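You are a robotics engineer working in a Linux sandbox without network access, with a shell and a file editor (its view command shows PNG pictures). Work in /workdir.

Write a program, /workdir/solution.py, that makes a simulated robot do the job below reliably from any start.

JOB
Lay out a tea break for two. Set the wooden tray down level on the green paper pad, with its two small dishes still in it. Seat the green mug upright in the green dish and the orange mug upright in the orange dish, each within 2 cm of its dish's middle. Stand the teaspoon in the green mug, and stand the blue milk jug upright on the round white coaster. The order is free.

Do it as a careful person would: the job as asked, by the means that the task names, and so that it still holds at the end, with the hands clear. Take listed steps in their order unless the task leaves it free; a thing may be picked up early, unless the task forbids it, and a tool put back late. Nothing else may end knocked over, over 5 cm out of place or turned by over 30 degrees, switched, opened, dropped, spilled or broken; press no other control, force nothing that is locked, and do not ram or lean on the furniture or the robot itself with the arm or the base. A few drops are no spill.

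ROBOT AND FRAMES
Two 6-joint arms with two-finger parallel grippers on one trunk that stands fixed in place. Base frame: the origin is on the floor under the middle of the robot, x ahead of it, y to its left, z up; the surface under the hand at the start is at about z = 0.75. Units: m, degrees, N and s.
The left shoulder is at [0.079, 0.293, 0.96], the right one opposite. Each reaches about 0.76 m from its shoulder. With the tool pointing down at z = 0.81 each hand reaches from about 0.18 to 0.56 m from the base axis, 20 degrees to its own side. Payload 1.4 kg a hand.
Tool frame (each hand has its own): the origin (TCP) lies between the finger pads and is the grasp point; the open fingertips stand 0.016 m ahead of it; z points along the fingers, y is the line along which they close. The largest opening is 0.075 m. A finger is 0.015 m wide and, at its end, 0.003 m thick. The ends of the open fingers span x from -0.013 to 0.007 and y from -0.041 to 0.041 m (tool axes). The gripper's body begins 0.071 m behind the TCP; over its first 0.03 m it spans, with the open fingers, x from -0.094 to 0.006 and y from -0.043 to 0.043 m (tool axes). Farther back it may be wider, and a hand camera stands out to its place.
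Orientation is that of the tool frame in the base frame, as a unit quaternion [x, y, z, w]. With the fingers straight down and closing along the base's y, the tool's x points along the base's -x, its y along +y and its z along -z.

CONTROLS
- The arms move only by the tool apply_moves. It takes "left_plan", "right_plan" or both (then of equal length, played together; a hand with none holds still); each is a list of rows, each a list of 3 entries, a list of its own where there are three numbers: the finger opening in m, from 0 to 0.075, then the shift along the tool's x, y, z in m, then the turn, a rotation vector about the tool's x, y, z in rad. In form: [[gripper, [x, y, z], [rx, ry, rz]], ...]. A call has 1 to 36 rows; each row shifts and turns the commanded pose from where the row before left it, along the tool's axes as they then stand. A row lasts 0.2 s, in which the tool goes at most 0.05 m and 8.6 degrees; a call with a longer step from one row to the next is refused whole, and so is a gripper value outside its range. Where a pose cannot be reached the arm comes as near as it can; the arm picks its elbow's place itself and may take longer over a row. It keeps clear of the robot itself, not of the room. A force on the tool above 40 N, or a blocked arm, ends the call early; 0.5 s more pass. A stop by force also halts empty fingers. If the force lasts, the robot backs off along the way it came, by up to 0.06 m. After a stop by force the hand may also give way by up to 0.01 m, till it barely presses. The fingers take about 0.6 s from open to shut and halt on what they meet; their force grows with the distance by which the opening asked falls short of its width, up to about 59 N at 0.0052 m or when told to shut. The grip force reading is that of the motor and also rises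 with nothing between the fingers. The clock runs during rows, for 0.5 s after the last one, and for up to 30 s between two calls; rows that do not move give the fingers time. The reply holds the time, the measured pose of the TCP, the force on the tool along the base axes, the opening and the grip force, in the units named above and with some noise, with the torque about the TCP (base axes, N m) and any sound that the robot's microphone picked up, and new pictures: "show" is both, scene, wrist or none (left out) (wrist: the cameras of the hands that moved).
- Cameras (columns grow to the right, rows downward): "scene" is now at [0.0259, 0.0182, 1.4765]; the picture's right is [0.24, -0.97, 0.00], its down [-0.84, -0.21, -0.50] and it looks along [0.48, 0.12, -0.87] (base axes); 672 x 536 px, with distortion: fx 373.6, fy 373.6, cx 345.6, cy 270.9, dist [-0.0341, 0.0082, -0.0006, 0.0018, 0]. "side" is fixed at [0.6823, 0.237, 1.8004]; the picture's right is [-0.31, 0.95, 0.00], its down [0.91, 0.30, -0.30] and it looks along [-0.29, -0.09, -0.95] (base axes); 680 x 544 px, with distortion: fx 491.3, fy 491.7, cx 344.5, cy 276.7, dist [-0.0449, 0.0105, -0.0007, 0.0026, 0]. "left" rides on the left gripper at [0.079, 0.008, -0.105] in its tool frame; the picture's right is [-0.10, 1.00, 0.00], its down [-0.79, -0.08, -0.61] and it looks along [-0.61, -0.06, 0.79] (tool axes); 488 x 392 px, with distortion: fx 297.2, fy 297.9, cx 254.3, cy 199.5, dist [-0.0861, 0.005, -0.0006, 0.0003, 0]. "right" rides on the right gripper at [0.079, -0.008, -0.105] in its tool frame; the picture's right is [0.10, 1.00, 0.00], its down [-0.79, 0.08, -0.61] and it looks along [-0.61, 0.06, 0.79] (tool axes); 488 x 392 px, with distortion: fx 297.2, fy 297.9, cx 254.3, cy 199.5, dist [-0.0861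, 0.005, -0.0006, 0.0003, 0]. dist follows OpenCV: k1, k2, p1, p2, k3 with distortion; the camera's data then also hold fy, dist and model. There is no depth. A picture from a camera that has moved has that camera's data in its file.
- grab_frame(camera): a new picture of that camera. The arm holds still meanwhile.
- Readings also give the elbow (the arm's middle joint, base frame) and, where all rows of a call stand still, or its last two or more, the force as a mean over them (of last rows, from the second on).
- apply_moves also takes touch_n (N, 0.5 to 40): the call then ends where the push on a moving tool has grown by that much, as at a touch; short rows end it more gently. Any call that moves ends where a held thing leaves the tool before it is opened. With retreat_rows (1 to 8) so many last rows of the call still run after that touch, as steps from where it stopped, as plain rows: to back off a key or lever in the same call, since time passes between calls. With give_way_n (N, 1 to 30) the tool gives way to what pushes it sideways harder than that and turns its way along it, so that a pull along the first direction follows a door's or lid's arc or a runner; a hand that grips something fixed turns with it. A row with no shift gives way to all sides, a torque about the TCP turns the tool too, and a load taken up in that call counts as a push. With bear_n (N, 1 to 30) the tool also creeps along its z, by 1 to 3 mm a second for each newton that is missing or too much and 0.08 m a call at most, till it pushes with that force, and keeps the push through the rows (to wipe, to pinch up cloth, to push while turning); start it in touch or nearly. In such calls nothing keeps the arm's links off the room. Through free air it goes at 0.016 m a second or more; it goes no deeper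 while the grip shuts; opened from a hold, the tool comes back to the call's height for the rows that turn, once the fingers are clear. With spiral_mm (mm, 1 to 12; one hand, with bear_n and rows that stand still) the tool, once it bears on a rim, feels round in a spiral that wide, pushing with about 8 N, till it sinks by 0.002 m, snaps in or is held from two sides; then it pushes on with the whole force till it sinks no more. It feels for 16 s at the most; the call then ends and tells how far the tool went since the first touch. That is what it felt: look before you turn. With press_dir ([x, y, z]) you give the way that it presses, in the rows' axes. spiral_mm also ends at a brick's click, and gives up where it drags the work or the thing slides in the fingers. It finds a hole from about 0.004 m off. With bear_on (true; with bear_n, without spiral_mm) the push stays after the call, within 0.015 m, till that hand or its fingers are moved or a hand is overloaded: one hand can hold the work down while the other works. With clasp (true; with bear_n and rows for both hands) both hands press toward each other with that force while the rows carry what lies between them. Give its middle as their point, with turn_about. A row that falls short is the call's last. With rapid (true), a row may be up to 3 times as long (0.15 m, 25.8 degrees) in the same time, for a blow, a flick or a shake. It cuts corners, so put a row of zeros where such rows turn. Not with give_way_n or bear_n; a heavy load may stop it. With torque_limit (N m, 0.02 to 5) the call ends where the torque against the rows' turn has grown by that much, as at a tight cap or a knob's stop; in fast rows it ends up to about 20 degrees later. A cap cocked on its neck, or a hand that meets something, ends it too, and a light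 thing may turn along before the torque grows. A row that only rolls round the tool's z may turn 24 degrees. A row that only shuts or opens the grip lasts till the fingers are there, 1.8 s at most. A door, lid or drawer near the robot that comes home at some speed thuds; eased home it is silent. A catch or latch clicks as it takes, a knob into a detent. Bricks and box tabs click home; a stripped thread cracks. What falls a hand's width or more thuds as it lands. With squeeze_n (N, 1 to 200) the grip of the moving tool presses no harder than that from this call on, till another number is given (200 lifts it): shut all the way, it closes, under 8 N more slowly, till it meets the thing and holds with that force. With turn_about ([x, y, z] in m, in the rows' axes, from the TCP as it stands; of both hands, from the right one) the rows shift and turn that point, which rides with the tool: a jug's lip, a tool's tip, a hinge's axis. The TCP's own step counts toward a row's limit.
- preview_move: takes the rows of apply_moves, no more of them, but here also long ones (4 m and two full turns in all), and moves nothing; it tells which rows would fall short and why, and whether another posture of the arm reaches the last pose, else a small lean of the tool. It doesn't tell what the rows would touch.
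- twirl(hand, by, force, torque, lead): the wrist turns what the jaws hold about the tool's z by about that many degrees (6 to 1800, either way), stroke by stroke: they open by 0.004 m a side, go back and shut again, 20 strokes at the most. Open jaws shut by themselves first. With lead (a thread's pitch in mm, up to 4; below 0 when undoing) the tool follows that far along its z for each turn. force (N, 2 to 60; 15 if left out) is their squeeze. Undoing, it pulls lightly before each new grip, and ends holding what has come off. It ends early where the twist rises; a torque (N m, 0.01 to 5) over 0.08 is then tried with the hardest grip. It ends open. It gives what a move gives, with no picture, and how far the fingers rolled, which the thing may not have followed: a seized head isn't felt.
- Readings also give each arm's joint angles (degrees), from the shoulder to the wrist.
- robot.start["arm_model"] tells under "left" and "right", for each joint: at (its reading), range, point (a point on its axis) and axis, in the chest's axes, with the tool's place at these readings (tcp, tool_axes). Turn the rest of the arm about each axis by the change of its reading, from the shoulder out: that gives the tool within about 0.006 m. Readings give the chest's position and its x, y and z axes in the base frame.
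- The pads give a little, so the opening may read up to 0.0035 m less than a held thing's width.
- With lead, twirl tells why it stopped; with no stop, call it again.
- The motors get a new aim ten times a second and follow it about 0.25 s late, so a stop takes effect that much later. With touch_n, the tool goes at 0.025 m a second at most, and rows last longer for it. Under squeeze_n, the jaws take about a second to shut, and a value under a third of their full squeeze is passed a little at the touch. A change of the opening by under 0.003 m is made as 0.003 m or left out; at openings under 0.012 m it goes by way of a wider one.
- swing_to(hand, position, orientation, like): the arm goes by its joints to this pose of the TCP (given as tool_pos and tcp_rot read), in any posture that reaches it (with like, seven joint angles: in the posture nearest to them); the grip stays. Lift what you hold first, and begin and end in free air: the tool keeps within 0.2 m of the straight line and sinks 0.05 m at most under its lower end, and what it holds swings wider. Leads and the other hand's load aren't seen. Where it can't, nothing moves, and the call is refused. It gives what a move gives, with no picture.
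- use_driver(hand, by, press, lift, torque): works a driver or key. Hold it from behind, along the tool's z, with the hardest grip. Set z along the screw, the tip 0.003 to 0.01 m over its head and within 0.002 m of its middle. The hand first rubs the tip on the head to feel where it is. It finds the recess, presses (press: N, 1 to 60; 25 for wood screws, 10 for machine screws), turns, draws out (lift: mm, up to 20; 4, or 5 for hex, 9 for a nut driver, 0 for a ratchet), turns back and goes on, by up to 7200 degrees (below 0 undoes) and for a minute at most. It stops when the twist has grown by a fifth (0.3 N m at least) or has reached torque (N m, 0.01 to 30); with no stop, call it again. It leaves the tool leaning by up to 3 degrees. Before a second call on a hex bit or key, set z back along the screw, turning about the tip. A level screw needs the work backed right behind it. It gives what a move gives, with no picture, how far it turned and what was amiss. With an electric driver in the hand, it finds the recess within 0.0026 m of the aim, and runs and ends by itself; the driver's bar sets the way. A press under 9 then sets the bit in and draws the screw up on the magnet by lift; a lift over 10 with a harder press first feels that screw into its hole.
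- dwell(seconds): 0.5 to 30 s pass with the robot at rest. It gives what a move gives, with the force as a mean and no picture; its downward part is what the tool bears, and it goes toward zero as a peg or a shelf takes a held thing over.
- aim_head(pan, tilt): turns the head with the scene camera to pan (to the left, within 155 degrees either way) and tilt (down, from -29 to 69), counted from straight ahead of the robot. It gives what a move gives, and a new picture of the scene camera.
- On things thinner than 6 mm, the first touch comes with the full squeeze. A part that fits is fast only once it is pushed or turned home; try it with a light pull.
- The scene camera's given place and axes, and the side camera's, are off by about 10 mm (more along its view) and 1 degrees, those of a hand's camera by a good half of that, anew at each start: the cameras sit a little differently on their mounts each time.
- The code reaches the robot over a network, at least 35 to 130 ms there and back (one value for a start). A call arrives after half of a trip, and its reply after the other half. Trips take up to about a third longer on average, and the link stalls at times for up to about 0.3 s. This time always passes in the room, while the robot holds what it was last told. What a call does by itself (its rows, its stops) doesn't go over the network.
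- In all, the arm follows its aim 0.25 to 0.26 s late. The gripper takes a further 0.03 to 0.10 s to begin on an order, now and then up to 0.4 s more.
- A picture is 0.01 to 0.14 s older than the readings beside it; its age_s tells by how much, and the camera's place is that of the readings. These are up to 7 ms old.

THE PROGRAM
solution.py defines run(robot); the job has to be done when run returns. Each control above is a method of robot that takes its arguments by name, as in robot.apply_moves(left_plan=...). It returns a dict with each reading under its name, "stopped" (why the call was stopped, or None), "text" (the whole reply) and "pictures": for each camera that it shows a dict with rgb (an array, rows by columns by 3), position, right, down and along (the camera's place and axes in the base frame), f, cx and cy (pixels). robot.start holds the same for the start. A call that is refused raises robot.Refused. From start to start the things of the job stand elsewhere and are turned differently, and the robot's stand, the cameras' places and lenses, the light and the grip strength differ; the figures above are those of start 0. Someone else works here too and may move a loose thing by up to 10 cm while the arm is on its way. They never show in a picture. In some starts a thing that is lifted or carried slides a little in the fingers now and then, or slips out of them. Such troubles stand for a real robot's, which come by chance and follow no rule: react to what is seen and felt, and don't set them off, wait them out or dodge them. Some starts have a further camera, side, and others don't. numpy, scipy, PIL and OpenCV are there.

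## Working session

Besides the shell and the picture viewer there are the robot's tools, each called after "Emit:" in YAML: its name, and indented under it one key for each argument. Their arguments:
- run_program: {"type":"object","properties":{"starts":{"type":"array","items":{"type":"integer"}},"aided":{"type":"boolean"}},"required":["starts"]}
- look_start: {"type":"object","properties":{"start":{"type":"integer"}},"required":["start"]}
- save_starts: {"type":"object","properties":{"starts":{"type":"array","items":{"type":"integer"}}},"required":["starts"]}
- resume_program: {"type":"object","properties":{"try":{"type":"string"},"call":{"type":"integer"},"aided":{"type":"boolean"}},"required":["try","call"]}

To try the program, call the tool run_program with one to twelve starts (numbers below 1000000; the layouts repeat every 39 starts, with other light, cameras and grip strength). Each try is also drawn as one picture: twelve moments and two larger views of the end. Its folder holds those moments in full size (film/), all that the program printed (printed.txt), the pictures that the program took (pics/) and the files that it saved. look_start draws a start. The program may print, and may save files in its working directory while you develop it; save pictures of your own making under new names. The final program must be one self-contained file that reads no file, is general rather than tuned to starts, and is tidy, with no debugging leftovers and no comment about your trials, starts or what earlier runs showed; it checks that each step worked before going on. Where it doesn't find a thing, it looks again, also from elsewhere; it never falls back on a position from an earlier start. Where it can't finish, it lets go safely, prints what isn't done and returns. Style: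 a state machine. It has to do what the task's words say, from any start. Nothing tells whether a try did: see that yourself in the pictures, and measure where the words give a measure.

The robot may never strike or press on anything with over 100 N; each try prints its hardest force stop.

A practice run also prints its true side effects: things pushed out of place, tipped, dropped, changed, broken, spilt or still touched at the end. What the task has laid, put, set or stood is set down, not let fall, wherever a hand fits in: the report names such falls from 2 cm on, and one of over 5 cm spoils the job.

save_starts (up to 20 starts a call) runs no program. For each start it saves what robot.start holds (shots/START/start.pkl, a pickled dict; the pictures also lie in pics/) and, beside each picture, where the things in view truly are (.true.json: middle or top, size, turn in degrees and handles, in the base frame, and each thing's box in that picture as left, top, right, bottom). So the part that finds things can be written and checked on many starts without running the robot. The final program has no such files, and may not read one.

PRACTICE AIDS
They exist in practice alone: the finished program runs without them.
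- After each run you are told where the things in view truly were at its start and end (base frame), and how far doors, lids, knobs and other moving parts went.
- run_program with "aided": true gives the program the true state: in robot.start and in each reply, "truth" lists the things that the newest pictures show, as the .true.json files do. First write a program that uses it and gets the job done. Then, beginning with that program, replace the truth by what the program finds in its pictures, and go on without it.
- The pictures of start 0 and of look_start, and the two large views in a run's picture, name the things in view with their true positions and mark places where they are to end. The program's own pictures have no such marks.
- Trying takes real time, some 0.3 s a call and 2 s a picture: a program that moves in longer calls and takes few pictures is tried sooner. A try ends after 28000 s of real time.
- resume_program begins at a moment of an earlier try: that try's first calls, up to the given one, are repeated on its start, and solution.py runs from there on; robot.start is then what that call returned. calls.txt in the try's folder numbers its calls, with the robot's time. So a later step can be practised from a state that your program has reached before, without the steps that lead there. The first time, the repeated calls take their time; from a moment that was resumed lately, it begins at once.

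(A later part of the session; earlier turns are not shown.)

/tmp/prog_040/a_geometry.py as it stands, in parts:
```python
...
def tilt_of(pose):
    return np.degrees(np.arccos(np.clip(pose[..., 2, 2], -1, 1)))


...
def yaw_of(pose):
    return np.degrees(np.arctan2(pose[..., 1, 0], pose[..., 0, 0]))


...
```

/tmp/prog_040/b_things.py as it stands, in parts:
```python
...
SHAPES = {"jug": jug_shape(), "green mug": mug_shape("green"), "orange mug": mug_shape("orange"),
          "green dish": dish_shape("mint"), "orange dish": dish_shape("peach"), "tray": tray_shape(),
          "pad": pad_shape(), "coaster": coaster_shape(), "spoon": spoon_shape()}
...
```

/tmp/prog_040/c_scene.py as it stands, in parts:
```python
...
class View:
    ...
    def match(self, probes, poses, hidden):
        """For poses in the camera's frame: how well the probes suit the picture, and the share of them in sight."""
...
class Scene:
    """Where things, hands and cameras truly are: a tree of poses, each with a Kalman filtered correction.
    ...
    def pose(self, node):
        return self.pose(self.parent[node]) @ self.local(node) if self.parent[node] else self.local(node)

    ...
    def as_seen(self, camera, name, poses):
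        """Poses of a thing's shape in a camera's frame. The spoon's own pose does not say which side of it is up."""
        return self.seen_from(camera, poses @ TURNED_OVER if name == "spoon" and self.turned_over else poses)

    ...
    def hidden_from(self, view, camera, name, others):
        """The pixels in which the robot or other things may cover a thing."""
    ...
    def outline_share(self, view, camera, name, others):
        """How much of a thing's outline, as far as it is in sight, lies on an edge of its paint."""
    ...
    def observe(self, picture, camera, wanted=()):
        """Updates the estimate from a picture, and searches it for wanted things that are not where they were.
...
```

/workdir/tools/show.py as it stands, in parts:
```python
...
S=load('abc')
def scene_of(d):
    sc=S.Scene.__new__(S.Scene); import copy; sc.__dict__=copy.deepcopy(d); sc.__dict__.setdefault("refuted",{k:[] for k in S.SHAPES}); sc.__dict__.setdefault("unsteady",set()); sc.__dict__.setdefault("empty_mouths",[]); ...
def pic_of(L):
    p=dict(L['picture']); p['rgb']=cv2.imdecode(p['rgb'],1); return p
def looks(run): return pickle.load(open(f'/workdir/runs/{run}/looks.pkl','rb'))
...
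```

```bash
cd /workdir && sed -n 225,332p prog/c_scene.py; tail -40 runs/040_start1099/notes.txt | cut -c1-260; cat runs/040_start1099/printed.txt | tail -5
```

```text
        self.refuted = {name: [] for name in SHAPES}   # where a hand has looked for it in vain
        self.unsteady = set()                          # vessels that may lean or lie
        self.set_down = set()                          # things that still stand as a hand left them
        self.bare_table = np.zeros((0, 2), np.float32)
        self.empty_mouths = []                         # views of the green mug without the spoon
        self.spoon_has_fallen = self.turned_over = False
        self.casts = {camera: [colour_cast(picture)] for camera, picture in start["pictures"].items()}
        for side in SIDES:
            self.reset(side + " joints", None, np.eye(4), JOINT_ERROR)
            self.reset(side, side + " joints", np.eye(4), FLEX)
        self.read(start)
        for side in SIDES:
            mount = np.linalg.inv(self.reading(side)) @ View(start["pictures"][side]).given_pose
            self.reset(side + " camera", side, mount, MOUNT_ERROR)
        for camera in ("scene", "side"):
            self.reset(camera + " camera", None, np.eye(4), CAMERA_ERROR)

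    def reset(self, node, parent, pose, deviation):
        slot = self.slot[node]
        self.parent[node], self.base[node], self.mean[slot] = parent, pose, 0
        self.covariance[slot], self.covariance[:, slot] = 0, 0
        self.loosen(node, deviation)

    def loosen(self, node, deviation):
        """Adds to the doubt about a pose. For a held thing the deviations go along and about the axes of the tool."""
        steps = np.diag(deviation)
        if node in SHAPES and self.parent[node] in SIDES:
            axes, fingers = np.split(np.linalg.inv(self.base[node])[:3], [3], axis=1)
            steps = np.block([[axes, np.cross(fingers, axes, axis=0)], [0 * axes, axes]]) @ steps
        self.covariance[self.slot[node], self.slot[node]] += steps @ steps.T

    def read(self, reply):
        for side in SIDES:
            reading = frame(reply[side + "_tool_pos"], Rotation.from_quat(reply[side + "_tcp_rot"]).as_matrix())
            joints = joints_for(side, reading)
            kept = np.exp(-np.linalg.norm(joints - self.joints.get(side, joints)) / 80)
            slot = self.slot[side]
            self.mean[slot] *= kept
            self.covariance[slot] *= kept
            self.covariance[:, slot] *= kept
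            self.loosen(side, FLEX * np.sqrt(1 - kept ** 2))
            self.base[side + " joints"], self.lever[side + " joints"] = reading, jacobian(side, joints)
            self.joints[side], self.gap[side] = joints, reply[side + "_finger_gap"]

    def reading(self, side):
        return self.base[side + " joints"]

    def joint_readings(self, side, tools):
        """What the joints read when a hand truly has these poses, or is as near to them as it can come."""
        errors = np.degrees(self.mean[self.slot[side + " joints"]])
        return within_limits(joints_for(side, tools @ np.linalg.inv(self.local(side))) - errors)

    def local(self, node):
        correction = self.mean[self.slot[node]]
        if node in self.lever:
            side = node.split()[0]
            return tool_pose(side, self.joints[side] + np.degrees(correction))
        return self.base[node] @ nudge(correction)

    def pose(self, node):
        return self.pose(self.parent[node]) @ self.local(node) if self.parent[node] else self.local(node)

    def seen_from(self, camera, poses):
        return np.linalg.inv(self.pose(camera + " camera")) @ poses

    def as_seen(self, camera, name, poses):
        """Poses of a thing's shape in a camera's frame. The spoon's own pose does not say which side of it is up."""
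        return self.seen_from(camera, poses @ TURNED_OVER if name == "spoon" and self.turned_over else poses)

    def lineage(self, node):
        return [node] + self.lineage(self.parent[node]) if node else []

    def known(self):
        return [name for name in SHAPES if name in self.base]

    def held(self, name):
        return any(node in SIDES for node in self.lineage(name))

    def in_hand(self, name):
        return self.local(name)

    def attach(self, name, side, pose):
        self.reset(name, side, pose, IN_HAND)
        self.refuted[name] = []
        for names in (self.missing, self.unsteady, self.set_down):
            names.discard(name)

    def detach(self, name, height):
        self.put(name, levelled(self.pose(name), height), SET_DOWN)
        self.set_down.add(name)

    def spoon_in_mug(self):
        return self.parent.get("spoon") == "green mug"

    def centre_in_hand(self, name):
        return transform(self.in_hand(name), SKINS[name][:, :3]).mean(0)

    def lose(self, name):
        """Notes that a thing has left the hand and has come to rest somewhere below."""
        pose = self.pose(name)
        if name == "spoon" and np.hypot(*(pose - self.pose("green mug"))[:2, 3]) < MUG_RADIUS:
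            self.reset(name, "green mug", shift(z=MUG_FLOOR) @ SPOON_UPRIGHT, SET_DOWN)
        else:
            self.put(name, levelled(pose, self.floor_under(name, *pose[:2, 3])))
        self.missing |= set(with_contents(name))
        self.unsteady |= {name} & set(VESSELS)
        self.spoon_has_fallen |= name == "spoon"

  L127ri MISSING ['green mug', 'spoon']
survey c405 t1023 
  L128sc 
search c407 t1030 
  L129si MISSING ['spoon']
  L130le 
  L131sc 
  L132ri 
  L133sc 
  L134le 
  L135sc 
  L136ri 
  L137sc 
  L138le 
  L139sc 
  L140ri 
  L141sc 
  L142le 
  L143sc 
  L144ri 
  L145sc 
search c434 t1102 
  L146si 
  L147le 
  L148sc 
  L149ri 
  L150sc 
  L151le 
  L152sc 
  L153ri 
  L154sc 
  L155le 
  L156sc 
  L157ri 
  L158sc 
  L159le 
  L160sc 
  L161ri 
  L162sc 
finish c461 t1170 
Not done: the spoon is not in its place at the green mug (not found: spoon).
tries {'tray': 1, 'green mug': 1, 'orange mug': 1, 'jug': 18, 'spoon': 2} stops 1 t 1170.0
```

```bash
cd /workdir && cat tools/show.py; cat src/devlog.py
```

```text
from dev import *
S=load('abc')
def scene_of(d):
    sc=S.Scene.__new__(S.Scene); import copy; sc.__dict__=copy.deepcopy(d); sc.__dict__.setdefault("refuted",{k:[] for k in S.SHAPES}); sc.__dict__.setdefault("unsteady",set()); sc.__dict__.setdefault("empty_mouths",[]); sc.__dict__.setdefault("turned_over",False); sc.__dict__.setdefault("spoon_has_fallen",False); sc.__dict__.setdefault("set_down",set()); sc.__dict__.setdefault("casts",{k:[] for k in ("scene","side","left","right")}); return sc
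def pic_of(L):
    p=dict(L['picture']); p['rgb']=cv2.imdecode(p['rgb'],1); return p
def looks(run): return pickle.load(open(f'/workdir/runs/{run}/looks.pkl','rb'))
if __name__=='__main__':
    ims=[];lab=[]; redo='-r' in sys.argv; raw='-n' in sys.argv
    for a in sys.argv[1:]:
        if a[0]=='-': continue
        if '_' in a: LK=looks(a); continue
        L=LK[int(a)]; p=pic_of(L); sc=scene_of(L['before' if redo else 'after'])
        if redo: print(a,sorted(sc.observe(p,L['camera'],L['wanted'])))
        im=p['rgb'][...,::-1].copy() if raw else draw(S,sc,p,L['camera'],1)
        if L['camera']=='scene' and '-f' not in sys.argv:
            c=S.View(p).pixels((np.linalg.inv(sc.pose('scene camera'))@sc.pose('tray'))[:3,3]); im=draw(S,sc,p,'scene',2.5) if not raw else cv2.resize(im,None,fx=2.5,fy=2.5)
            im=cv2.getRectSubPix(im,(488,392),tuple(c*2.5))
        ims.append(cv2.resize(im,(488,392))); lab.append(a)
    mont(ims,'out/m1.png',min(4,len(ims)),1,lab)


# ---- development harness
import pickle,traceback,copy,time,sys
LOG=[]; JOB=[]; NOTES=open('notes.txt','w'); TRUTH=[[]]; NOW=[0]; PREV={}
def say(*a): print(*a,file=NOTES,flush=True)
def true_poses(T,prev):
    out={}
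    for keys,nm,off,dy in ((('green mug','orange mug'),'mug',.0187,0),(('green dish','orange dish'),'dish',0,90),(('jug',),'jug',.0185,0),(('pad',),'pad',0,0),(('tray',),'tray',0,90),(('coaster',),'coaster',0,0),(('spoon',),'teaspoon',-.048,0)):
        for t in T:
            if nm in t['name']:
                P=shift(*t['centre'][:2],t['foot_top_z'][0])@turn('z',t['yaw']+dy)@shift(-off)
                if nm=='teaspoon':
                    if t['centre'][1]>.8: continue
                    CEN[0]=np.array(t['centre'])
                ks=[k for k in keys if k in prev]
                if ks: out[min(ks,key=lambda k:distance(prev[k],P))]=(P,t.get('tilt',0))
    return out
class Spy:
    def __init__(s,r): s._r=r; s.start=r.start; s.Refused=r.Refused; LOG.append(dict(call='start',reply=r.start))
    def __getattr__(s,name):
        def f(**k):
            try: r=getattr(s._r,name)(**k)
            except s.Refused as e: say('   REFUSED',e); raise
            LOG.append(dict(call=name,args=k,reply={a:b for a,b in r.items() if a!='pictures'}))
            NOW[0]=r.get('t',NOW[0])
            if r.get('truth'): TRUTH[0]=r['truth']
            if r.get('stopped'): say('   STOPPED',len(LOG)-1,r['stopped'][:70])
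            for key in r:
                if 'out of reach' in key: say('   ',len(LOG)-1,key,str(r[key])[:80])
            return r
        return f
LOOKS=[]; OFF=[np.zeros(3)]; CEN=[0]; WAS=[None]
_obs=Scene.observe
def observe(s,picture,camera,wanted=()):
    before=copy.deepcopy(s.__dict__); wanted=list(wanted); t0=time.time(); shown=_obs(s,picture,camera,wanted)
    pic=dict(picture); pic['rgb']=cv2.imencode('.png',picture['rgb'])[1]
    LOOKS.append(dict(call=len(LOG)-1,before=before,after=copy.deepcopy(s.__dict__),picture=pic,camera=camera,wanted=wanted,truth=TRUTH[0]))
    W=true_poses(TRUTH[0],{k:s.pose(k) for k in s.known()}); job=JOB[0]; out=[]
    focus=[job.plan.name,SUPPORTS[job.plan.name]] if job.plan else []
    E=[(s.pose(k)-P)[:3,3]*(1,1,0) for k,(P,_) in W.items() if k not in s.missing and k!='spoon']; med=np.median(E,0) if len(E)>2 else OFF[0]; OFF[0]=med
    for k,(P,tilt) in W.items():
        T=s.pose(k); e=((T-P)[:3,3]-med)*1000;
        if k=='spoon': e=((T@shift(-.048,0,.007))[:3,3]-CEN[0]-med)*1000
        pass; dy=wrap(yaw_of(T)-yaw_of(P))
        if k in('tray','pad'): dy=(dy+90)%180-90
        if 'dish' in k or k=='coaster': dy=0
        if k in focus[:1] or k in focus and s.held(focus[0]) or (np.abs(e).max()>15 or abs(dy)>15) and not (k=="spoon" and s.spoon_in_mug()): out.append('%s%s(%d %d %d y%d t%d/%d)'%(k[:1]+k.split()[-1][:1] if ' ' in k else k[:2],'' if k in shown else '?',*np.round(e),round(dy),round(tilt_of(T)),round(tilt)))
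    say('  L%d%s%s'%(len(LOOKS)-1,camera[:2],'~' if s.turned_over else ''),*out,'MISSING %s'%sorted(s.missing) if s.missing!=WAS[0] else ''); WAS[0]=set(s.missing)
    return shown
Scene.observe=observe
def wrapstate(n):
    f=getattr(TeaBreak,n)
    def g(s):
        x=''
        if s.plan and n not in('survey','choose','search','finish'):
            a=s.arm; x='%s%s %s %s gap%.1f'%(s.plan.name,'' if s.plan.final else '*',a.side[0],np.round(a.pose[:3,3]*1000).astype(int),a.gap*1000)
            if n=='approach': x+=' cost%.1f tilt%d'%(s.plan.cost,180-tilt_of(s.grasp_pose()))
            if n in('grasp','lift','back_off'): x+=' off%s'%np.round(step_between(s.grasp_pose(),a.pose)*[1e3,1e3,1e3,57,57,57]).astype(int)
            if n=='let_go': x+=' off%s'%np.round((s.scene.pose(s.plan.name)-s.plan.goal)[:3,3]*1000).astype(int)
        if n!='choose': say('%s c%d t%d'%(n,len(LOG)-1,NOW[0]),x)
        return f(s)
    setattr(TeaBreak,n,g)
for n in 'begin survey choose search calibrate approach drag grasp lift bring_near carry set_down let_go back_off recover finish'.split(): wrapstate(n)
_init=TeaBreak.__init__
def init(s,r): _init(s,r); JOB.append(s)
TeaBreak.__init__=init
_run=run
def run(robot):
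    try: _run(Spy(robot))
    except Exception: traceback.print_exc(file=sys.stdout)
    finally:
        pickle.dump(LOG,open('log.pkl','wb')); pickle.dump(LOOKS,open('looks.pkl','wb'))
        if JOB: print('tries',dict(JOB[0].tries),'stops',JOB[0].stops,'t',NOW[0])
```

```bash
cd /workdir && grep -n "L11[5-9]\|L12[0-8]" runs/040_start1099/notes.txt | cut -c1-200; grep -n "spoon" runs/040_start1099/notes.txt | tail -22 | cut -c1-200; OMP_NUM_THREADS=1 python3 tools/show.py 040_start1099 120 122 123 124 125 126 127 128
```

```text
216:  L115sc 
218:  L116ri 
219:  L117ri 
221:  L118ri 
223:  L119ri 
225:  L120ri 
227:  L121sc 
228:  L122ri 
229:  L123ri 
231:  L124ri MISSING ['green mug']
232:  L125ri 
233:  L126ri 
235:  L127ri MISSING ['green mug', 'spoon']
237:  L128sc 
201:approach c354 t931 spoon* r [ 251 -523 1020] gap26.6 cost1.7 tilt39
204:grasp c358 t939 spoon* r [ 654 -225  799] gap33.6 off[ -4   0 -41   0   0  -1]
206:lift c362 t947 spoon* r [ 678 -220  766] gap7.0 off[-1  0  0  0  5  0]
208:carry c365 t952 spoon* r [ 678 -220  807] gap7.0
211:set_down c368 t958 spoon* r [ 501 -357  807] gap7.0
213:let_go c371 t963 spoon* r [ 497 -356  767] gap7.0 off[-3  1  0]
217:approach c377 t974 spoon r [ 249 -519 1020] gap27.2 cost0.5 tilt10
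220:grasp c381 t981 spoon r [ 495 -381  808] gap34.2 off[  1   0 -42   0   0  -1]
222:lift c385 t990 spoon r [ 491 -373  766] gap8.1 off[-1  0  0  0  5  0]
224:bring_near c387 t992 spoon r [ 489 -373  802] gap8.1
226:carry c389 t1000 spoon r [ 235 -109 1020] gap8.1
230:set_down c394 t1006 spoon r [ 420   46 1026] gap8.1
234:let_go c401 t1017 spoon r [421  42 918] gap8.1 off[ 2 -1  2]
235:  L127ri MISSING ['green mug', 'spoon']
239:  L129si MISSING ['spoon']
```

View /workdir/out/m1.png

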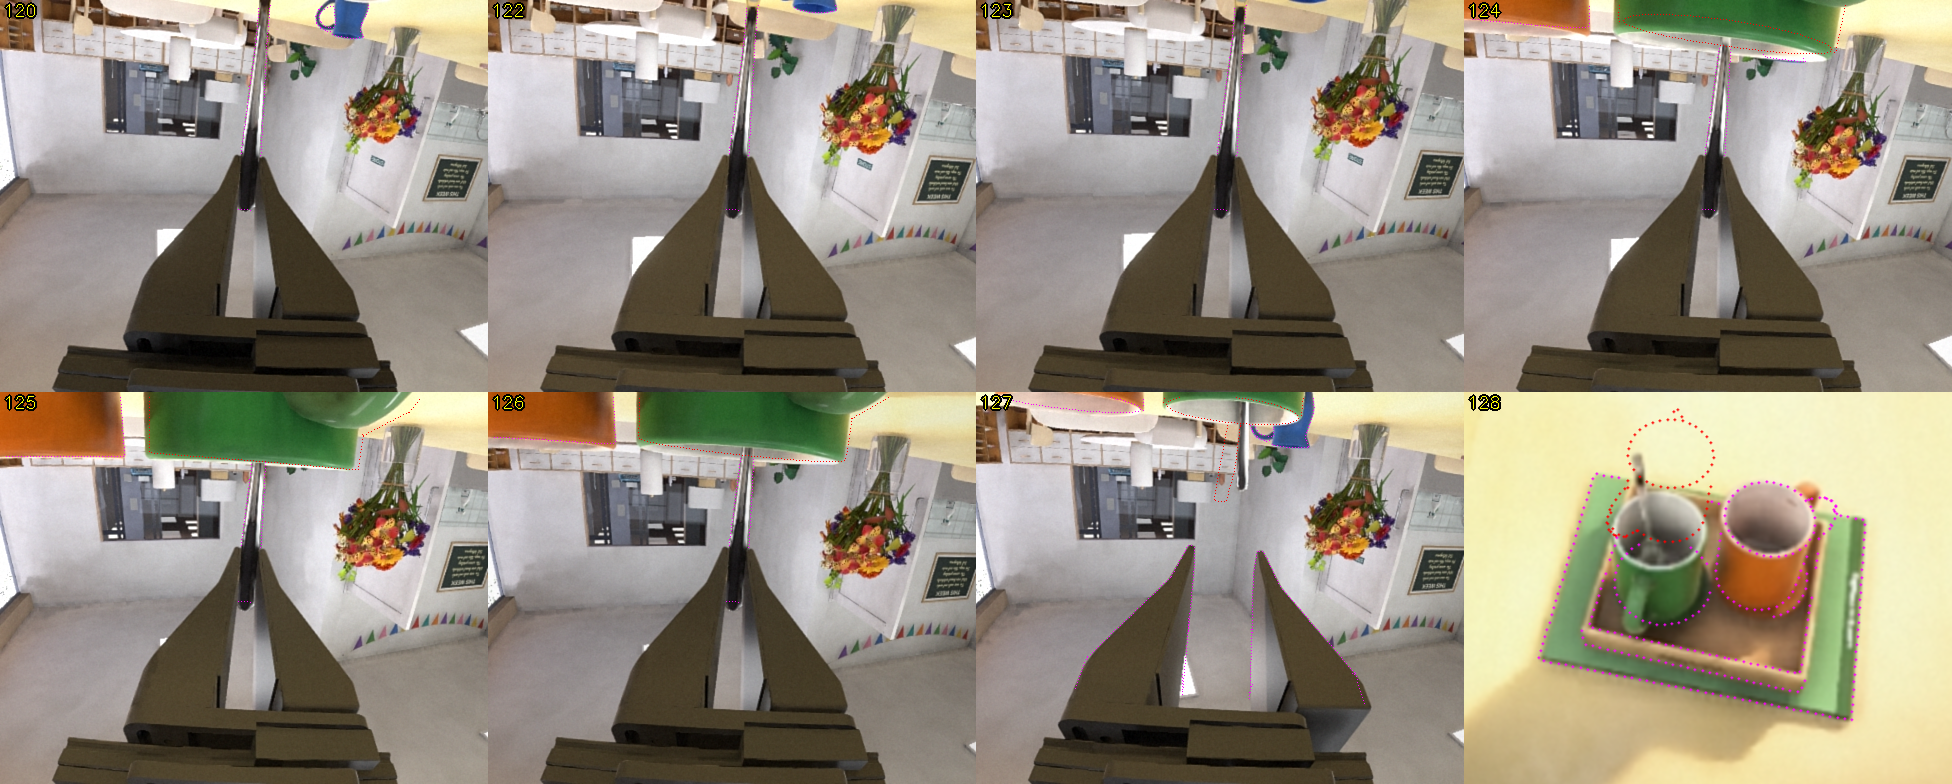

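```bash
cd /workdir && cat > /tmp/r1.py <<'E'
import sys; sys.path.insert(0,'tools')
from show import *
LK=looks('040_start1099')
for i in range(119,131):
    L=LK[i]
    for w in ('before','after'):
        sc=scene_of(L[w]); P=sc.pose('green mug')
        print(i,w,L['camera'],np.round(P[:3,3]*1000),round(S.yaw_of(P)),round(S.tilt_of(P)),'dish',np.round(sc.pose('green dish')[:3,3]*1000),sorted(sc.missing),sorted(sc.unsteady),sorted(sc.set_down), np.round(np.sqrt(np.diag(sc.covariance)[sc.slot['green mug']])*[1e3,1e3,1e3,57,57,57],1))
L=LK[124]; sc=scene_of(L['before']); p=pic_of(L)
_j=S.Scene.judge
def judge(s,view,camera,name,others):
    r=_j(s,view,camera,name,others)
    if name=='green mug':
        score,share=view.match(S.SHAPES[name].probes,s.as_seen(camera,name,s.pose(name)[None]),s.hidden_from(view,camera,name,others))
        print('judge',name,r,score,share,s.outline_share(view,camera,name,others),np.round(s.pose(name)[:3,3]*1000))
    return r
S.Scene.judge=judge
for i in (124,128):
    L=LK[i]; sc=scene_of(L['before']); p=pic_of(L); print(i,L['wanted']); print(sc.observe(p,L['camera'],L['wanted']))
E
OMP_NUM_THREADS=1 python3 /tmp/r1.py; sed -n 1,225p prog/c_scene.py | grep -n "def \|^[A-Z_, ]* = " 
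```

```text
119 before right [428.  47. 780.] 168 0 dish [429.  44. 763.] [] [] ['green mug', 'jug', 'orange mug', 'tray'] [2.2 2.2 0.8 0.4 0.4 2.2]
119 after right [428.  47. 780.] 168 0 dish [429.  44. 763.] [] [] ['green mug', 'jug', 'orange mug', 'tray'] [2.4 2.4 0.8 0.4 0.4 2.4]
120 before right [428.  47. 780.] 168 0 dish [429.  44. 763.] [] [] ['green mug', 'jug', 'orange mug', 'tray'] [2.4 2.4 0.8 0.4 0.4 2.4]
120 after right [428.  47. 780.] 168 0 dish [429.  44. 763.] [] [] ['green mug', 'jug', 'orange mug', 'tray'] [2.6 2.6 0.8 0.4 0.4 2.6]
121 before scene [428.  47. 780.] 168 0 dish [429.  44. 763.] [] [] ['green mug', 'jug', 'orange mug', 'tray'] [2.6 2.6 0.8 0.4 0.4 2.6]
121 after scene [428.  47. 780.] 168 0 dish [430.  45. 763.] [] [] ['green mug', 'jug', 'orange mug', 'tray'] [2.8 2.8 0.8 0.4 0.4 2.8]
122 before right [428.  47. 780.] 168 0 dish [430.  45. 763.] [] [] ['green mug', 'jug', 'orange mug', 'tray'] [2.8 2.8 0.8 0.4 0.4 2.8]
122 after right [428.  47. 780.] 168 0 dish [430.  45. 763.] [] [] ['green mug', 'jug', 'orange mug', 'tray'] [3.  3.  0.8 0.4 0.4 3. ]
123 before right [428.  47. 780.] 168 0 dish [430.  45. 763.] [] [] ['green mug', 'jug', 'orange mug', 'tray'] [3.  3.  0.8 0.4 0.4 3. ]
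123 after right [428.  47. 780.] 168 0 dish [430.  45. 763.] [] [] ['green mug', 'jug', 'orange mug', 'tray'] [3.1 3.1 0.8 0.4 0.4 3.1]
124 before right [428.  47. 780.] 168 0 dish [430.  45. 763.] [] [] ['green mug', 'jug', 'orange mug', 'tray'] [3.1 3.1 0.8 0.4 0.4 3.1]
124 after right [428.  47. 780.] 168 0 dish [430.  45. 763.] ['green mug'] [] ['green mug', 'jug', 'orange mug', 'tray'] [3.3 3.3 0.8 0.4 0.4 3.3]
125 before right [428.  47. 780.] 168 0 dish [430.  45. 763.] ['green mug'] [] ['green mug', 'jug', 'orange mug', 'tray'] [3.3 3.3 0.8 0.4 0.4 3.3]
125 after right [428.  46. 780.] 168 0 dish [430.  44. 763.] ['green mug'] [] ['green mug', 'jug', 'orange mug', 'tray'] [3.4 3.4 0.8 0.4 0.4 3.4]
126 before right [428.  46. 780.] 168 0 dish [430.  44. 763.] ['green mug'] [] ['green mug', 'jug', 'orange mug', 'tray'] [3.4 3.4 0.8 0.4 0.4 3.4]
126 after right [428.  46. 780.] 168 0 dish [430.  44. 763.] ['green mug'] [] ['green mug', 'jug', 'orange mug', 'tray'] [3.6 3.6 0.8 0.4 0.4 3.6]
127 before right [428.  46. 780.] 168 0 dish [430.  44. 763.] ['green mug', 'spoon'] [] ['green mug', 'jug', 'orange mug', 'tray'] [3.6 3.6 0.8 0.4 0.4 3.6]
127 after right [428.  46. 780.] 168 0 dish [430.  44. 763.] ['green mug', 'spoon'] [] ['green mug', 'jug', 'orange mug', 'tray'] [3.7 3.7 0.8 0.4 0.4 3.7]
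128 before scene [428.  46. 780.] 168 0 dish [430.  44. 763.] ['green mug', 'spoon'] ['green mug'] ['green mug', 'jug', 'orange mug', 'tray'] [3.7 3.7 0.8 0.4 0.4 3.7]
128 after scene [511.  45. 780.] 141 0 dish [434.  41. 763.] ['green mug', 'spoon'] ['green mug'] ['green mug', 'jug', 'orange mug', 'tray'] [11.7  9.1  0.5  0.3  0.3  9.5]
129 before side [511.  45. 780.] 141 0 dish [434.  41. 763.] ['green mug', 'spoon'] ['green mug'] ['green mug', 'jug', 'orange mug', 'tray'] [11.7  9.1  0.5  0.3  0.3  9.5]
129 after side [436.  52. 786.] 171 7 dish [433.  41. 763.] ['spoon'] ['green mug'] ['jug', 'orange mug', 'tray'] [2.4 2.5 8.5 1.2 1.4 1.7]
130 before left [436.  52. 786.] 171 7 dish [433.  41. 763.] ['spoon'] ['green mug'] ['jug', 'orange mug', 'tray'] [2.4 2.5 8.5 1.2 1.4 1.7]
130 after left [435.  50. 782.] 171 6 dish [431.  41. 763.] ['spoon'] ['green mug'] ['jug', 'orange mug', 'tray'] [1.8 1.8 1.5 0.9 0.9 1.1]
124 ['green mug']
judge green mug False [0.3369] [0.3772] 0.13076923076923078 [428.  45. 780.]
judge green mug False [0.3369] [0.3772] 0.13076923076923078 [428.  45. 780.]
judge green mug False [0.3369] [0.3772] 0.13076923076923078 [428.  45. 780.]
set()
128 ['jug', 'green mug', 'orange mug', 'green dish', 'orange dish', 'tray', 'pad', 'coaster', 'spoon']
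judge green mug False [0.0766] [1.] 0.0 [511.  45. 780.]
{'jug', 'orange dish', 'pad', 'tray', 'orange mug', 'coaster', 'green dish'}
4:PAINTS = {"table": (0, 0, 0), "paper": (-0.42, -0.03, -0.14), "green": (-0.62, -0.4, -0.8),
9:MUG_ENDS = ("clay", "mouth")   # the paints of a mug's foot and of its inside
10:FOUND, IN_SIGHT = 0.6, 0.3   # the least match, and the least share in sight, at which a thing counts as seen
11:OUTLINED = 0.45              # the share of its outline that must lie on edges to bear that out
14:def contrast_axis(paint, behind):
21:def backdrops(layers):
26:def log_colours(rgb):
31:def colour_cast(picture):
45:    def __init__(self, picture, cast=0):
66:    def pixels(self, points):
74:    def inside(self, pixels, border=1):
77:    def sample(self, image, pixels):
80:    def match(self, probes, poses, hidden):
102:    def ranking(self, probes, poses, hidden):
108:    def coverage(self, poses, *gains):
118:    def outlines(pieces):
127:    def draw(self, layers):
136:    def trace(self, layers, spacing=4):
159:    def edges(self, paint, behind, points, normals, reach):
163:        def across(image, offsets):
190:def changed_share(before, after):
199:def spread(shifts, turns):
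204:CAMERA_ERROR, MOUNT_ERROR = spread((8, 8, 14), 0.9), spread((3, 3, 6), 0.5)
205:JOINT_ERROR, FLEX = np.radians((0.8, 0.6, 0.6, 2.0, 2.0, 3.0)), spread(1.5, 0.7)
206:STANDING, IN_HAND = spread((12, 12, 0.5), (0.3, 0.3, 12)), spread((4, 1, 7), (2, 3, 2))
207:SET_DOWN, LEANING, LYING = spread((4, 4, 1.5), (1.5, 1.5, 4)), spread(10, 12), spread((10, 3, 10), (2, 10, 8))
208:DRIFT, SLIDE = spread((1, 1, 0.1), (0.05, 0.05, 1)), spread((1.5, 0.3, 2), (0.7, 1, 0.7))
218:    def __init__(self, start):
```

```bash
cd /workdir && cat > /tmp/r2.py <<'E'
import sys; sys.path.insert(0,'tools')
from show import *
LK=looks('040_start1099')
def d(P): return None if P is None else (np.round(P[:3,3]*1000).astype(int).tolist(),round(S.yaw_of(P)),round(S.tilt_of(P)))
for nm in ('search','tray_motion'):
    def mk(nm):
        f=getattr(S.Scene,nm)
        def g(s,view,camera,name,*a):
            r=f(s,view,camera,name,*a); print(nm,name,d(r)); return r
        setattr(S.Scene,nm,g)
    mk(nm)
_o=S.Scene.outline_share
def o(s,view,camera,name,others):
    r=_o(s,view,camera,name,others); print('   share',name,d(s.pose(name)),round(r,2)); return r
S.Scene.outline_share=o
L=LK[128]; sc=scene_of(L['before']); p=pic_of(L); print(sc.observe(p,L['camera'],L['wanted']))
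E
OMP_NUM_THREADS=1 python3 /tmp/r2.py
```

```text
   share green mug ([419, 42, 792], 167, 2) 0.7
   share green mug ([424, 36, 784], 164, 5) 0.66
   share green mug ([499, 48, 783], 179, 38) 0.62
search green mug ([506, 40, 786], -132, 40)
   share tray ([442, -2, 760], -7, 0) 0.74
   share tray ([521, -12, 760], -7, 0) 0.21
   share tray ([442, -2, 760], -7, 0) 0.86
   share tray ([546, -4, 760], 6, 0) 0.19
tray_motion green mug ([88, 143, 0], -20, 0)
search spoon None
   share green mug ([511, 45, 780], 141, 0) 0.0
{'green dish', 'tray', 'jug', 'orange mug', 'orange dish', 'coaster', 'pad'}
```

```bash
cd /workdir && sed -n 1,60p prog/b_things.py; cat tools/res.py; cat tools/ed.py; sed -n 1,40p tools/testplan.py
```

```text
# ---------------------------------------------------------------- the things

def ring(radius, z, count=40):
    angles = np.arange(count) * 2 * np.pi / count
    return np.c_[radius * np.cos(angles), radius * np.sin(angles), np.full(count, z)]


def lathe(*profile, count=40):
    return np.vstack([ring(radius, z, count) for radius, z in profile])


def oblong(half_x, half_y, z, count=12):
    corners = np.array([(-1, -1), (1, -1), (1, 1), (-1, 1), (-1, -1)]) * (half_x, half_y)
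    flat = np.vstack([np.linspace(a, b, count, endpoint=False) for a, b in zip(corners, corners[1:])])
    return np.c_[flat, np.full(len(flat), z)]


def tube(sections):
    """Convex pieces that join each cross-section to the next."""
    return [np.vstack(pair) for pair in zip(sections, sections[1:])]


def handle_sections(x, z, reach, rise, thick, wide):
    """Cross-sections of a handle that loops round (x, z)."""
    around = np.arange(8) * np.pi / 4
    return np.array([np.c_[x + (reach + thick * np.cos(around)) * np.cos(angle), wide * np.sin(around),
                           z + (rise + thick * np.cos(around)) * np.sin(angle)]
                     for angle in np.radians(np.linspace(-105, 110, 9))])


@dataclass
class Probe:
    """Points of a thing at which a picture must show a paint."""
    paint: str
    points: np.ndarray
    beside: tuple = ()          # sets of points just off the thing, each of which must look different
    facing: np.ndarray = None   # for each point, the side from which it can be seen
    against: str = "table"      # the paint that is expected beside it


@dataclass
class Shape:
    """A kind of thing. Its origin is at its foot; a handle points along x, the spoon's stem against it."""
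    parts: list              # (paint, convex pieces), in the order in which they cover each other
    probes: list
    solids: list             # rounded blocks to keep clear of: x, half length, half width, rounding, bottom, top
    level: int               # things of a higher level stand on those of a lower one
    yaws: range = range(1)   # the turns at which the probes are tried
    weight: float = 0.0
    findable: float = 0.4    # the share of it that must be in sight for it to be found anew
    lying: tuple = ()        # each tilt and roll at which it can rest on its side and its handle


MUG_HEIGHT, MUG_RADIUS, MUG_FLOOR = 0.095, 0.039, 0.008
MUG_HANDLE = (0.0448, 0.057, 0.027, 0.0285)
HANDLE_HOLE = (0.057, 0, 0.06)   # of the mugs and of the jug
PAD_HEIGHT, COASTER_HEIGHT, TRAY_FLOOR, DISH_SEAT = 0.007, 0.005, 0.005, 0.0175
TRAY_HALF, PAD_HALF = np.array([0.085, 0.1]), np.array([0.106, 0.1405])
SPOON_TIP, SPOON_END = 0.022, -0.118
STEM_X, STEM_HALF, STEM_Z = np.transpose([(SPOON_END, 0.004, 0.002), (-0.098, 0.0048, 0.008), (-0.073, 0.0035, 0.012),
import sys,glob,re
for d in sorted(glob.glob(f'/workdir/runs/{sys.argv[1]}_*')):
    out=[]
    for l in open(d+'/notes.txt'):
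        w=l.split()
        if w[0] in('TOPPLED','NO'): out.append('\n   '+' '.join(w[:4]))
        if w[0]=='approach': out.append('| %s%s %s %s'%(w[3][:3],'*'*('*' in l),w[-2][4:],w[-1]))
        if w[0] in('drag','lift','let_go','back_off','recover','search'): out.append(w[0]+(re.search(r'gap(\d+)',l)[1] if w[0]=='lift' else ''))
        if w[0][0]=='L' and w[0][-2:]=='sc':
            m=re.search(r'(ju|gm|om)\??\([^)]* (t\d+/\d+)',l)
            if m: out.append(w[0][:-2]+':'+m[2])
    print(d.split('start')[1],*out)
import glob
def sub(key,a,b):
    f=glob.glob(f'/workdir/prog/{key}_*.py')[0]; s=open(f).read(); assert s.count(a)==1,(f,a,s.count(a)); open(f,'w').write(s.replace(a,b))
def between(key,a,b,new):
    f=glob.glob(f'/workdir/prog/{key}_*.py')[0]; s=open(f).read(); i=s.index(a); j=s.index(b,i+1); open(f,'w').write(s[:i]+new+s[j:])
from dev import *
S=load('abd')
class Fake:
    def __init__(s,W):
        s.W=W; s.parent={k:None for k in W}; s.parent['green dish']=s.parent['orange dish']='tray'
    def is_bare(s,p,r): return np.full(len(p),True)
    def table_margin(s,p): return np.full(len(p),1.)
    def known(s): return list(s.W)
    def mugs_in_tray(s): return []
    def pose(s,n): return s.W[n]
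    def move(s,n,T):
        for k in s.W:
            if s.parent.get(k)==n: s.W[k]=T@np.linalg.inv(s.W[n])@s.W[k]
        s.W[n]=T
def ang(T):
    return 'tilt%3.0f lean%3.0f'%(180-S.tilt_of(T),np.degrees(np.arcsin(T[2,1])))
for n in (map(int,sys.argv[1:]) if sys.argv[1:] else range(39)):
    sc=Fake(true_poses(S,truth(n))); P=S.Planner(sc); out=[]; t0=time.time()
    for name in ('tray','green mug','orange mug','jug','spoon'):
        for k in range(3):
            p=P.plan(name)
            if p is None: out.append(name+' NONE'); break
            a=sc.pose(p.name)@p.grasp; b=p.goal@p.hold
            out.append('%s%s %s %.1f %d/%d>%d'%(p.name[:3],'' if p.final else '~' if p.drags else '*',p.side[0],p.cost,round(180-S.tilt_of(a)),round(np.degrees(np.arcsin(a[2,1]))),round(180-S.tilt_of(b))))
            if name=='tray': out[-1]+=' @%s'%np.round((p.grasp@S.shift(z=.016))[:2,3]*1000).astype(int)
            sc.move(p.name,p.goal)
            if p.final: break
    print(n,' | '.join(out),'%.0fs'%(time.time()-t0),flush=True)
```

```bash
cd /workdir && sed -n 300,487p prog/d_planner.py; cat prog/e_arm.py
```

```text
        """For each hold, the best of the goals and its cost."""
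        usable = np.flatnonzero(np.isfinite(goal_costs))
        if not len(usable) or not len(holds):
            return np.zeros(len(holds), int), np.full(len(holds), np.inf)
        costs = self.station_cost(side, name, goals[usable] @ holds[:, None], True) + goal_costs[usable]
        return usable[costs.argmin(1)], costs.min(1)

    def low_way_cost(self, side, name, hold, goal):
        """How tight the straight way is for a thing that is kept just above the table."""
        start = self.scene.pose(name)
        step = step_between(start, goal)
        poses = shift(z=GRIPS[name].lift) @ np.array([start @ nudge(step * t) for t in np.linspace(0.15, 0.9, 6)])
        clear = min(self.clearance(side, reaching(side, poses @ hold), 0.01, name, True).min(),
                    self.thing_clearance(name, poses, "pad").min())
        return min(4 * np.exp(-clear / 0.015), 8.0)

    def best_plan(self, name, goals, goal_costs, choices, final):
        grasps, holds, costs = choices
        best, origin = None, self.scene.pose(name)
        for side in SIDES:
            taking = costs + self.dislike(name, grasps) + self.station_cost(side, name, origin @ grasps, False)
            short = [i for i in np.argsort(taking)[:90] if np.isfinite(taking[i])]
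            goal, leaving = self.finishing_costs(side, name, holds[short], goals, goal_costs)
            total = taking[short] + leaving
            if name == "tray":
                total += [self.low_way_cost(side, name, holds[i], goals[j]) for i, j in zip(short, goal)]
            if short and total.min() < cost_of(best):
                i = total.argmin()
                best = Plan(name, side, grasps[short[i]], holds[short[i]], origin, goals[goal[i]], final, total[i])
        return best

    def free_spots(self, name):
        """Poses on the bare table near a thing, and the cost of getting there."""
        x, y, yaw = grid(np.arange(0.32, 0.63, 0.06), np.arange(-0.56, 0.57, 0.07), np.arange(0, 360, 30))
        spots = shift(x, y, TABLE) @ turn("z", yaw)
        spots = spots[distance(spots, self.scene.pose(name)) < 0.4]
        spots = spots[(self.thing_clearance(name, spots) > 0.03) & self.scene.is_bare(spots, 0.07)]
        return spots, 3 * distance(spots, self.scene.pose(name))

    def handy_spots(self, name):
        """Free spots, with the cost of finishing the thing's move from each."""
        spots, away = self.free_spots(name)
        grasps, holds, costs = sound_grasps(name)
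        onward = np.full(len(spots), np.inf)
        for side in SIDES:
            total = costs + self.finishing_costs(side, name, holds, *self.goals(name))[1]
            short = [i for i in np.argsort(total)[:12] if np.isfinite(total[i])]
            if short and len(spots):
                taking = self.station_cost(side, name, spots[:, None] @ grasps[short], True)
                onward = np.minimum(onward, (taking + total[short]).min(1))
        onward += away
        best = np.argsort(onward)[:150]
        return spots[best], onward[best]

    def drag_plan(self, name):
        """A plan that draws a lying thing along a free stretch of table, to where it is easier to take, or nearer."""
        length, heading = grid((0.07, 0.12), np.arange(0, 360, 15))
        pose, pulls = self.scene.pose(name), (turn("z", heading) @ shift(length))[:, :3, 3].T
        ways = drawn_along(name, pose, heading[:, None], length[:, None] * (0.25, 0.5, 0.75, 1))
        ends, (grasps, _, grasp_costs) = ways[:, -1], sound_grasps(name)
        taking = [self.station_cost(side, name, ends[:, None] @ grasps, True) + grasp_costs for side in SIDES]
        costs = np.minimum(np.min(taking, (0, 2)), 8 + 40 * np.hypot(ends[:, 0, 3] - 0.4, abs(ends[:, 1, 3]) - 0.25))
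        costs += np.minimum(self.crowding(name, ways), 4 + self.crowding(name, ways, "coaster")).mean(1)
        costs[self.scene.table_margin(ends) < 0.08] = np.inf
        if name in VESSELS:   # the fingers are to pull it, not to push it
            costs[abs(wrap(heading - yaw_of(pose))) > 110] = np.inf
        plan = self.best_plan(name, shift(*pulls) @ pose, costs, presses(name, pose), False)
        return plan and replace(plan, drags=True)

    def plan(self, name):
        """The best way to move a thing to its goal, by way of a free spot if the direct way is poor."""
        direct = self.best_plan(name, *self.goals(name), sound_grasps(name), True)
        if name == "tray":
            return self.make_room(direct) or direct
        if cost_of(direct) < 4.5:
            return direct
        staged = self.best_plan(name, *self.handy_spots(name), GRASPS[name], False)
        best = staged if cost_of(staged) + 1.5 < cost_of(direct) else direct
        if cost_of(best) > 8 and (name == "spoon" or on_its_side(self.scene.pose(name))):
            return self.drag_plan(name) or best
        return best

    def new_goal(self, plan, final):
        """The plan for a thing in the hand: to its goal if that is asked for and in reach, else to a free spot."""
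        hold = np.linalg.inv(self.scene.in_hand(plan.name))
        goals, costs = self.goals(plan.name) if final else self.free_spots(plan.name)
        (best,), (cost,) = self.finishing_costs(plan.side, plan.name, hold[None], goals, costs)
        if np.isfinite(cost):
            return replace(plan, goal=goals[best], final=final, detours=plan.detours + 1)
        return self.new_goal(plan, False) if final else replace(plan, goal=plan.origin, final=False)

    def set_aside(self, name):
        """A plan that takes a thing well away from the tray and the pad."""
        spots, costs = self.free_spots(name)
        lane = np.minimum(*(distance(spots, self.scene.pose(end)) for end in ("tray", "pad")))
        return self.best_plan(name, spots, np.where(lane > 0.3, costs, np.inf), GRASPS[name], False)

    def make_room(self, direct):
        """A plan that sets a thing aside if it stands in the tray or in its way."""
        hindering = self.scene.mugs_in_tray()
        for names in [(name,) for name in GRIPS if name != "tray"] + [tuple(DISHES)]:
            if cost_of(direct) > 3.5 and set(names) <= set(self.scene.known()):
                without = Planner(self.scene, names)
                freed = without.best_plan("tray", *without.tray_goals(), GRASPS["tray"], True)
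                hindering += names[:1] * bool(cost_of(freed) + 3 < cost_of(direct))
        return next(filter(None, map(self.set_aside, hindering)), None)

    def hazard(self, name, starts, end):
        """The lengths of straight ways, with more weight where a thing that slipped out would be hard to take again."""
        legs = (end - starts)[:, :2, 3].T
        poses = (shift(*np.linspace(0, legs, 16, axis=1)) @ starts).reshape(-1, 4, 4)
        goal = ("green mug",) if name == "spoon" else ()
        low, high = (self.thing_clearance(name, at_height(poses, TABLE + rise), *goal) for rise in (0.012, 0.1))
        reach = np.minimum(*(np.hypot(*(poses[:, :2, 3] - foot[:2]).T) for foot in ARM_BASE.values()))
        harm = 5 * ramp(low, 0.03, 0) + 20 * ramp(high, 0.03, 0)
        harm += 20 * ramp(self.scene.table_margin(poses), 0.12, 0.03) + 12 * ramp(reach, 0.57, 0.67)
        return np.hypot(*legs) * (1 + harm.reshape(16, -1).mean(0))

    def halt(self, side, name, end):
        """A low tool pose beside the tray from which a held thing can safely be taken in, or None."""
        start, goal = self.scene.pose(name), end @ self.scene.in_hand(name)
        spare = above_table(*placed_balls((goal, SKINS[name]))) - GRIPS[name].lift
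        reach, towards, lower = grid(np.arange(0.1, 0.26, 0.02), np.radians(np.arange(0, 360, 10)), (1, 0.5, 0))
        offsets = shift(reach * np.cos(towards), reach * np.sin(towards), -lower * spare)
        poses, joints = offsets @ goal, joints_for(side, offsets @ end)
        usable = (joint_room(joints) > 3) & (joints[:, 2] > BENT)
        usable &= self.room(side, within_limits(joints), 0.01, name) > 0.015
        usable &= self.thing_clearance(name, at_height(poses, TABLE + 0.012)) > 0.015
        usable &= self.scene.table_margin(poses) > 0.06
        cost = self.hazard(name, poses, start) + self.hazard(name, poses, goal) + 0.3 * (1 - lower)
        cost[~usable] = np.inf
        return offsets[cost.argmin()] @ end if cost.min() < self.hazard(name, goal[None], start)[0] + 0.5 else None

    def room(self, side, joints, gap, carried):
        """The room round the arm and what it carries."""
        clear = self.clearance(side, joints, gap, carried, bool(carried))
        if not carried:
            return clear
        poses = tool_pose(side, joints) @ self.scene.in_hand(carried)
        floor = above_table(*placed_balls((poses, SKINS[carried])))
        return np.minimum(clear, np.minimum(floor, self.thing_clearance(carried, poses)))

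    def rises_needed(self, side, tools, gap, name, wanted):
        """How far each tool pose must be raised for a carried thing to pass over what is there."""
        rises = np.arange(0, 0.17, 0.0075)
        raised = shift(z=rises[:, None] - SLIDE_ROOM) @ tools
        room = self.room(side, reaching(side, raised), gap, name)
        room[-1] = np.inf
        # Aiming at twice the room, less half of it in height, also lifts the thing where it passes close by another.
        return np.maximum(*(rises[np.argmax(room > wanted(raised, most), 0)] + 0.015 - most for most in (0.015, 0.03)))

    def low_ways(self, side, start, end, gap, name, wanted):
        """Ways that keep a vessel just above what is below it, so that a slip does little harm; the best first."""
        bottom, ways = min(start[2, 3], end[2, 3]), []
        for tools, bow in level_ways(side, start, end, bottom):
            along = np.r_[0, np.cumsum(distance(tools[1:], tools[:-1]))]
            too_long = ways and along[-1] > ways[0][0]
            if too_long or bow and self.scene.table_margin(tools[1:-1]).min(initial=1) < 0.06:
                continue
            need = self.rises_needed(side, tools, gap, name, wanted)
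            need[[0, -1]] = start[2, 3] - bottom, end[2, 3] - bottom
            height = (need - 0.6 * abs(along[:, None] - along)).max(1)
            tools = shift(z=height) @ tools
            joints = joints_for(side, tools)
            if joint_room(joints[1:-1]).min(initial=0) >= min(0, joint_room(joints[[0, -1]]).min()):
                way = np.vstack([line(side, start, tools[0]), within_limits(joints), line(side, tools[-1], end)])
                ways.append((np.diff(along) @ (1 + (height[1:] / 0.04) ** 2), way))
                ways.sort(key=lambda entry: entry[0])
        return [way for _, way in ways]

    def route(self, side, start, end, gap, carried=None):
        """Joint angles from one tool pose to another: the first way that is clear, or else the clearest."""
        at_ends = self.room(side, reaching(side, np.array([start, end])), gap, carried).min()

        def wanted(tools, most=0.014 if carried else 0.035):
            """The room asked for, which is less near the ends if those are tight themselves."""
            return np.minimum(at_ends - 0.003 + 0.3 * np.minimum(distance(tools, start), distance(tools, end)), most)

        low = self.low_ways(side, start, end, gap, carried, wanted) if carried in VESSELS else []
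        best, best_margin = None, -np.inf
        for way in chain(low, high_ways(side, start, end)):
            if abs(np.diff(way, axis=0)).max() < 12:
                margin = (self.room(side, way, gap, carried) - wanted(tool_pose(side, way))).min()
                if margin >= 0:
                    return way
                if margin > best_margin:
                    best, best_margin = way, margin
        return best
# ---------------------------------------------------------------- moving an arm

STIFFNESS = np.array([80.0, 80.0, 90.0, 15.0, 16.0, 18.0])   # N m per radian
FRICTION = np.array([0.2, 0.6, 0.35, 0.35, 0.3, 0.25])      # degrees by which a moving joint stays behind
FAST, STEADY, SLOW, GENTLE = (0.04, 7.0), (0.022, 5.0), (0.011, 2.5), (0.005, 1.5)   # shift and turn per row
RESTING_ROWS = 3   # at the end of a move: a picture only agrees with the readings once the hand is still


class Stopped(Exception):
    """A move was cut short by a push on the hand, or by the loss of what it held."""


def friction_lead(joints):
    """By how much each joint's command must run ahead along a way."""
    def next_lead(lead, step):
        return np.clip(lead + 4 * step, -FRICTION, FRICTION)

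    return np.array(list(accumulate(np.diff(joints, axis=0), next_lead, initial=np.zeros(6))))


def eased(side, joints, pace):
    """A tool pose for each row of a move along a way, easing in and out."""
    poses = tool_pose(side, joints)
    steps = np.array([step_between(a, b) for a, b in zip(poses, poses[1:])])
    rows = np.r_[0, np.cumsum(np.max([np.linalg.norm(steps[:, :3], axis=1) / pace[0],
                                      np.degrees(np.linalg.norm(steps[:, 3:], axis=1)) / pace[1],
                                      abs(np.diff(joints, axis=0)).max(1) / 9], axis=0) + 1e-6)]
    count = int(rows[-1]) + (3 if rows[-1] > 2 else 1)
    speed = np.minimum(np.minimum(np.arange(1, count + 1), np.arange(count, 0, -1)) / 3, 1)
    times = np.cumsum(np.r_[speed, np.zeros(RESTING_ROWS)]) / speed.sum() * rows[-1]
    return tool_pose(side, np.transpose([np.interp(times, rows, angle) for angle in joints.T]))


class Arm:
    """Moves one arm through true poses, allowing for its reading errors, its sag and its friction."""

    def __init__(self, robot, scene, side):
        self.robot, self.scene, self.side = robot, scene, side
        self.aim = scene.reading(side)
        self.opening = OPEN
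        self.load = None          # weight and its centre in the tool frame
        self.trim = np.zeros(6)   # joint angles added to make up for what the arm fell short by

    @property
    def pose(self):
        return self.scene.pose(self.side)

    @property
    def gap(self):
        return self.scene.gap[self.side]

    def sag(self, joints):
        if self.load is None:
            return np.zeros(6)
        weight, centre = self.load
        force = -weight * tool_pose(self.side, joints)[2, :3]
        return np.degrees(jacobian(self.side, joints).T @ np.r_[force, np.cross(centre, force)] / STIFFNESS)

    def send(self, aims, **options):
        for first in range(0, len(aims), 36):
            poses = [self.aim, *aims[first:first + 36]]
            steps = map(step_between, poses, poses[1:])
            rows = [[self.opening, step[:3].tolist(), step[3:].tolist()] for step in steps]
            reply = self.robot.apply_moves(**{self.side + "_plan": rows}, **options)
            self.scene.read(reply)
            self.aim = poses[-1]
            if reply["stopped"]:
                self.aim, self.trim = self.scene.reading(self.side), np.zeros(6)
                raise Stopped(reply["stopped"])

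    def follow(self, way, pace):
        """Goes along joint angles that stand for true poses."""
        elbow_before = self.scene.joints[self.side][2]
        joints = self.scene.joint_readings(self.side, tool_pose(self.side, way))
        joints = joints + friction_lead(joints) - [self.sag(row) for row in joints] + self.trim
        fade = np.linspace(1, 0, len(joints))[:, None] ** 2
        joints += fade * (joints_for(self.side, self.aim) - joints[0])
        self.send(eased(self.side, np.clip(joints, JOINT_MIN - (1, 1, 3, 0.5, 0.5, 0.5), JOINT_MAX + 0.5), pace))
        if min(elbow_before, self.scene.joints[self.side][2]) < BENT + 1:
            self.scene.read(self.robot.dwell(seconds=4))

    def go(self, target, pace=SLOW):
        self.follow(line(self.side, self.pose, target), pace)

    def make_up_for(self, target):
        """Adds what the arm now falls short of a pose by to its coming moves."""
        short = self.scene.joint_readings(self.side, target) - self.scene.joints[self.side]
        self.trim = np.clip(self.trim + 0.8 * short, -5, 5)

    def settle(self, target, tolerance=0.002, tries=3):
        for _ in range(tries):
            if distance(self.pose, target) < tolerance:
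                break
            self.make_up_for(target)
            self.go(target)

    def relax(self):
        """Stops pulling or pushing: the command comes to where the tool is."""
        self.load, self.trim = None, np.zeros(6)
        self.go(self.pose)

    def set_fingers(self, opening, squeeze=FULL_SQUEEZE, rows=3):
        self.opening = opening
        self.send([self.aim] * rows, squeeze_n=squeeze)
```

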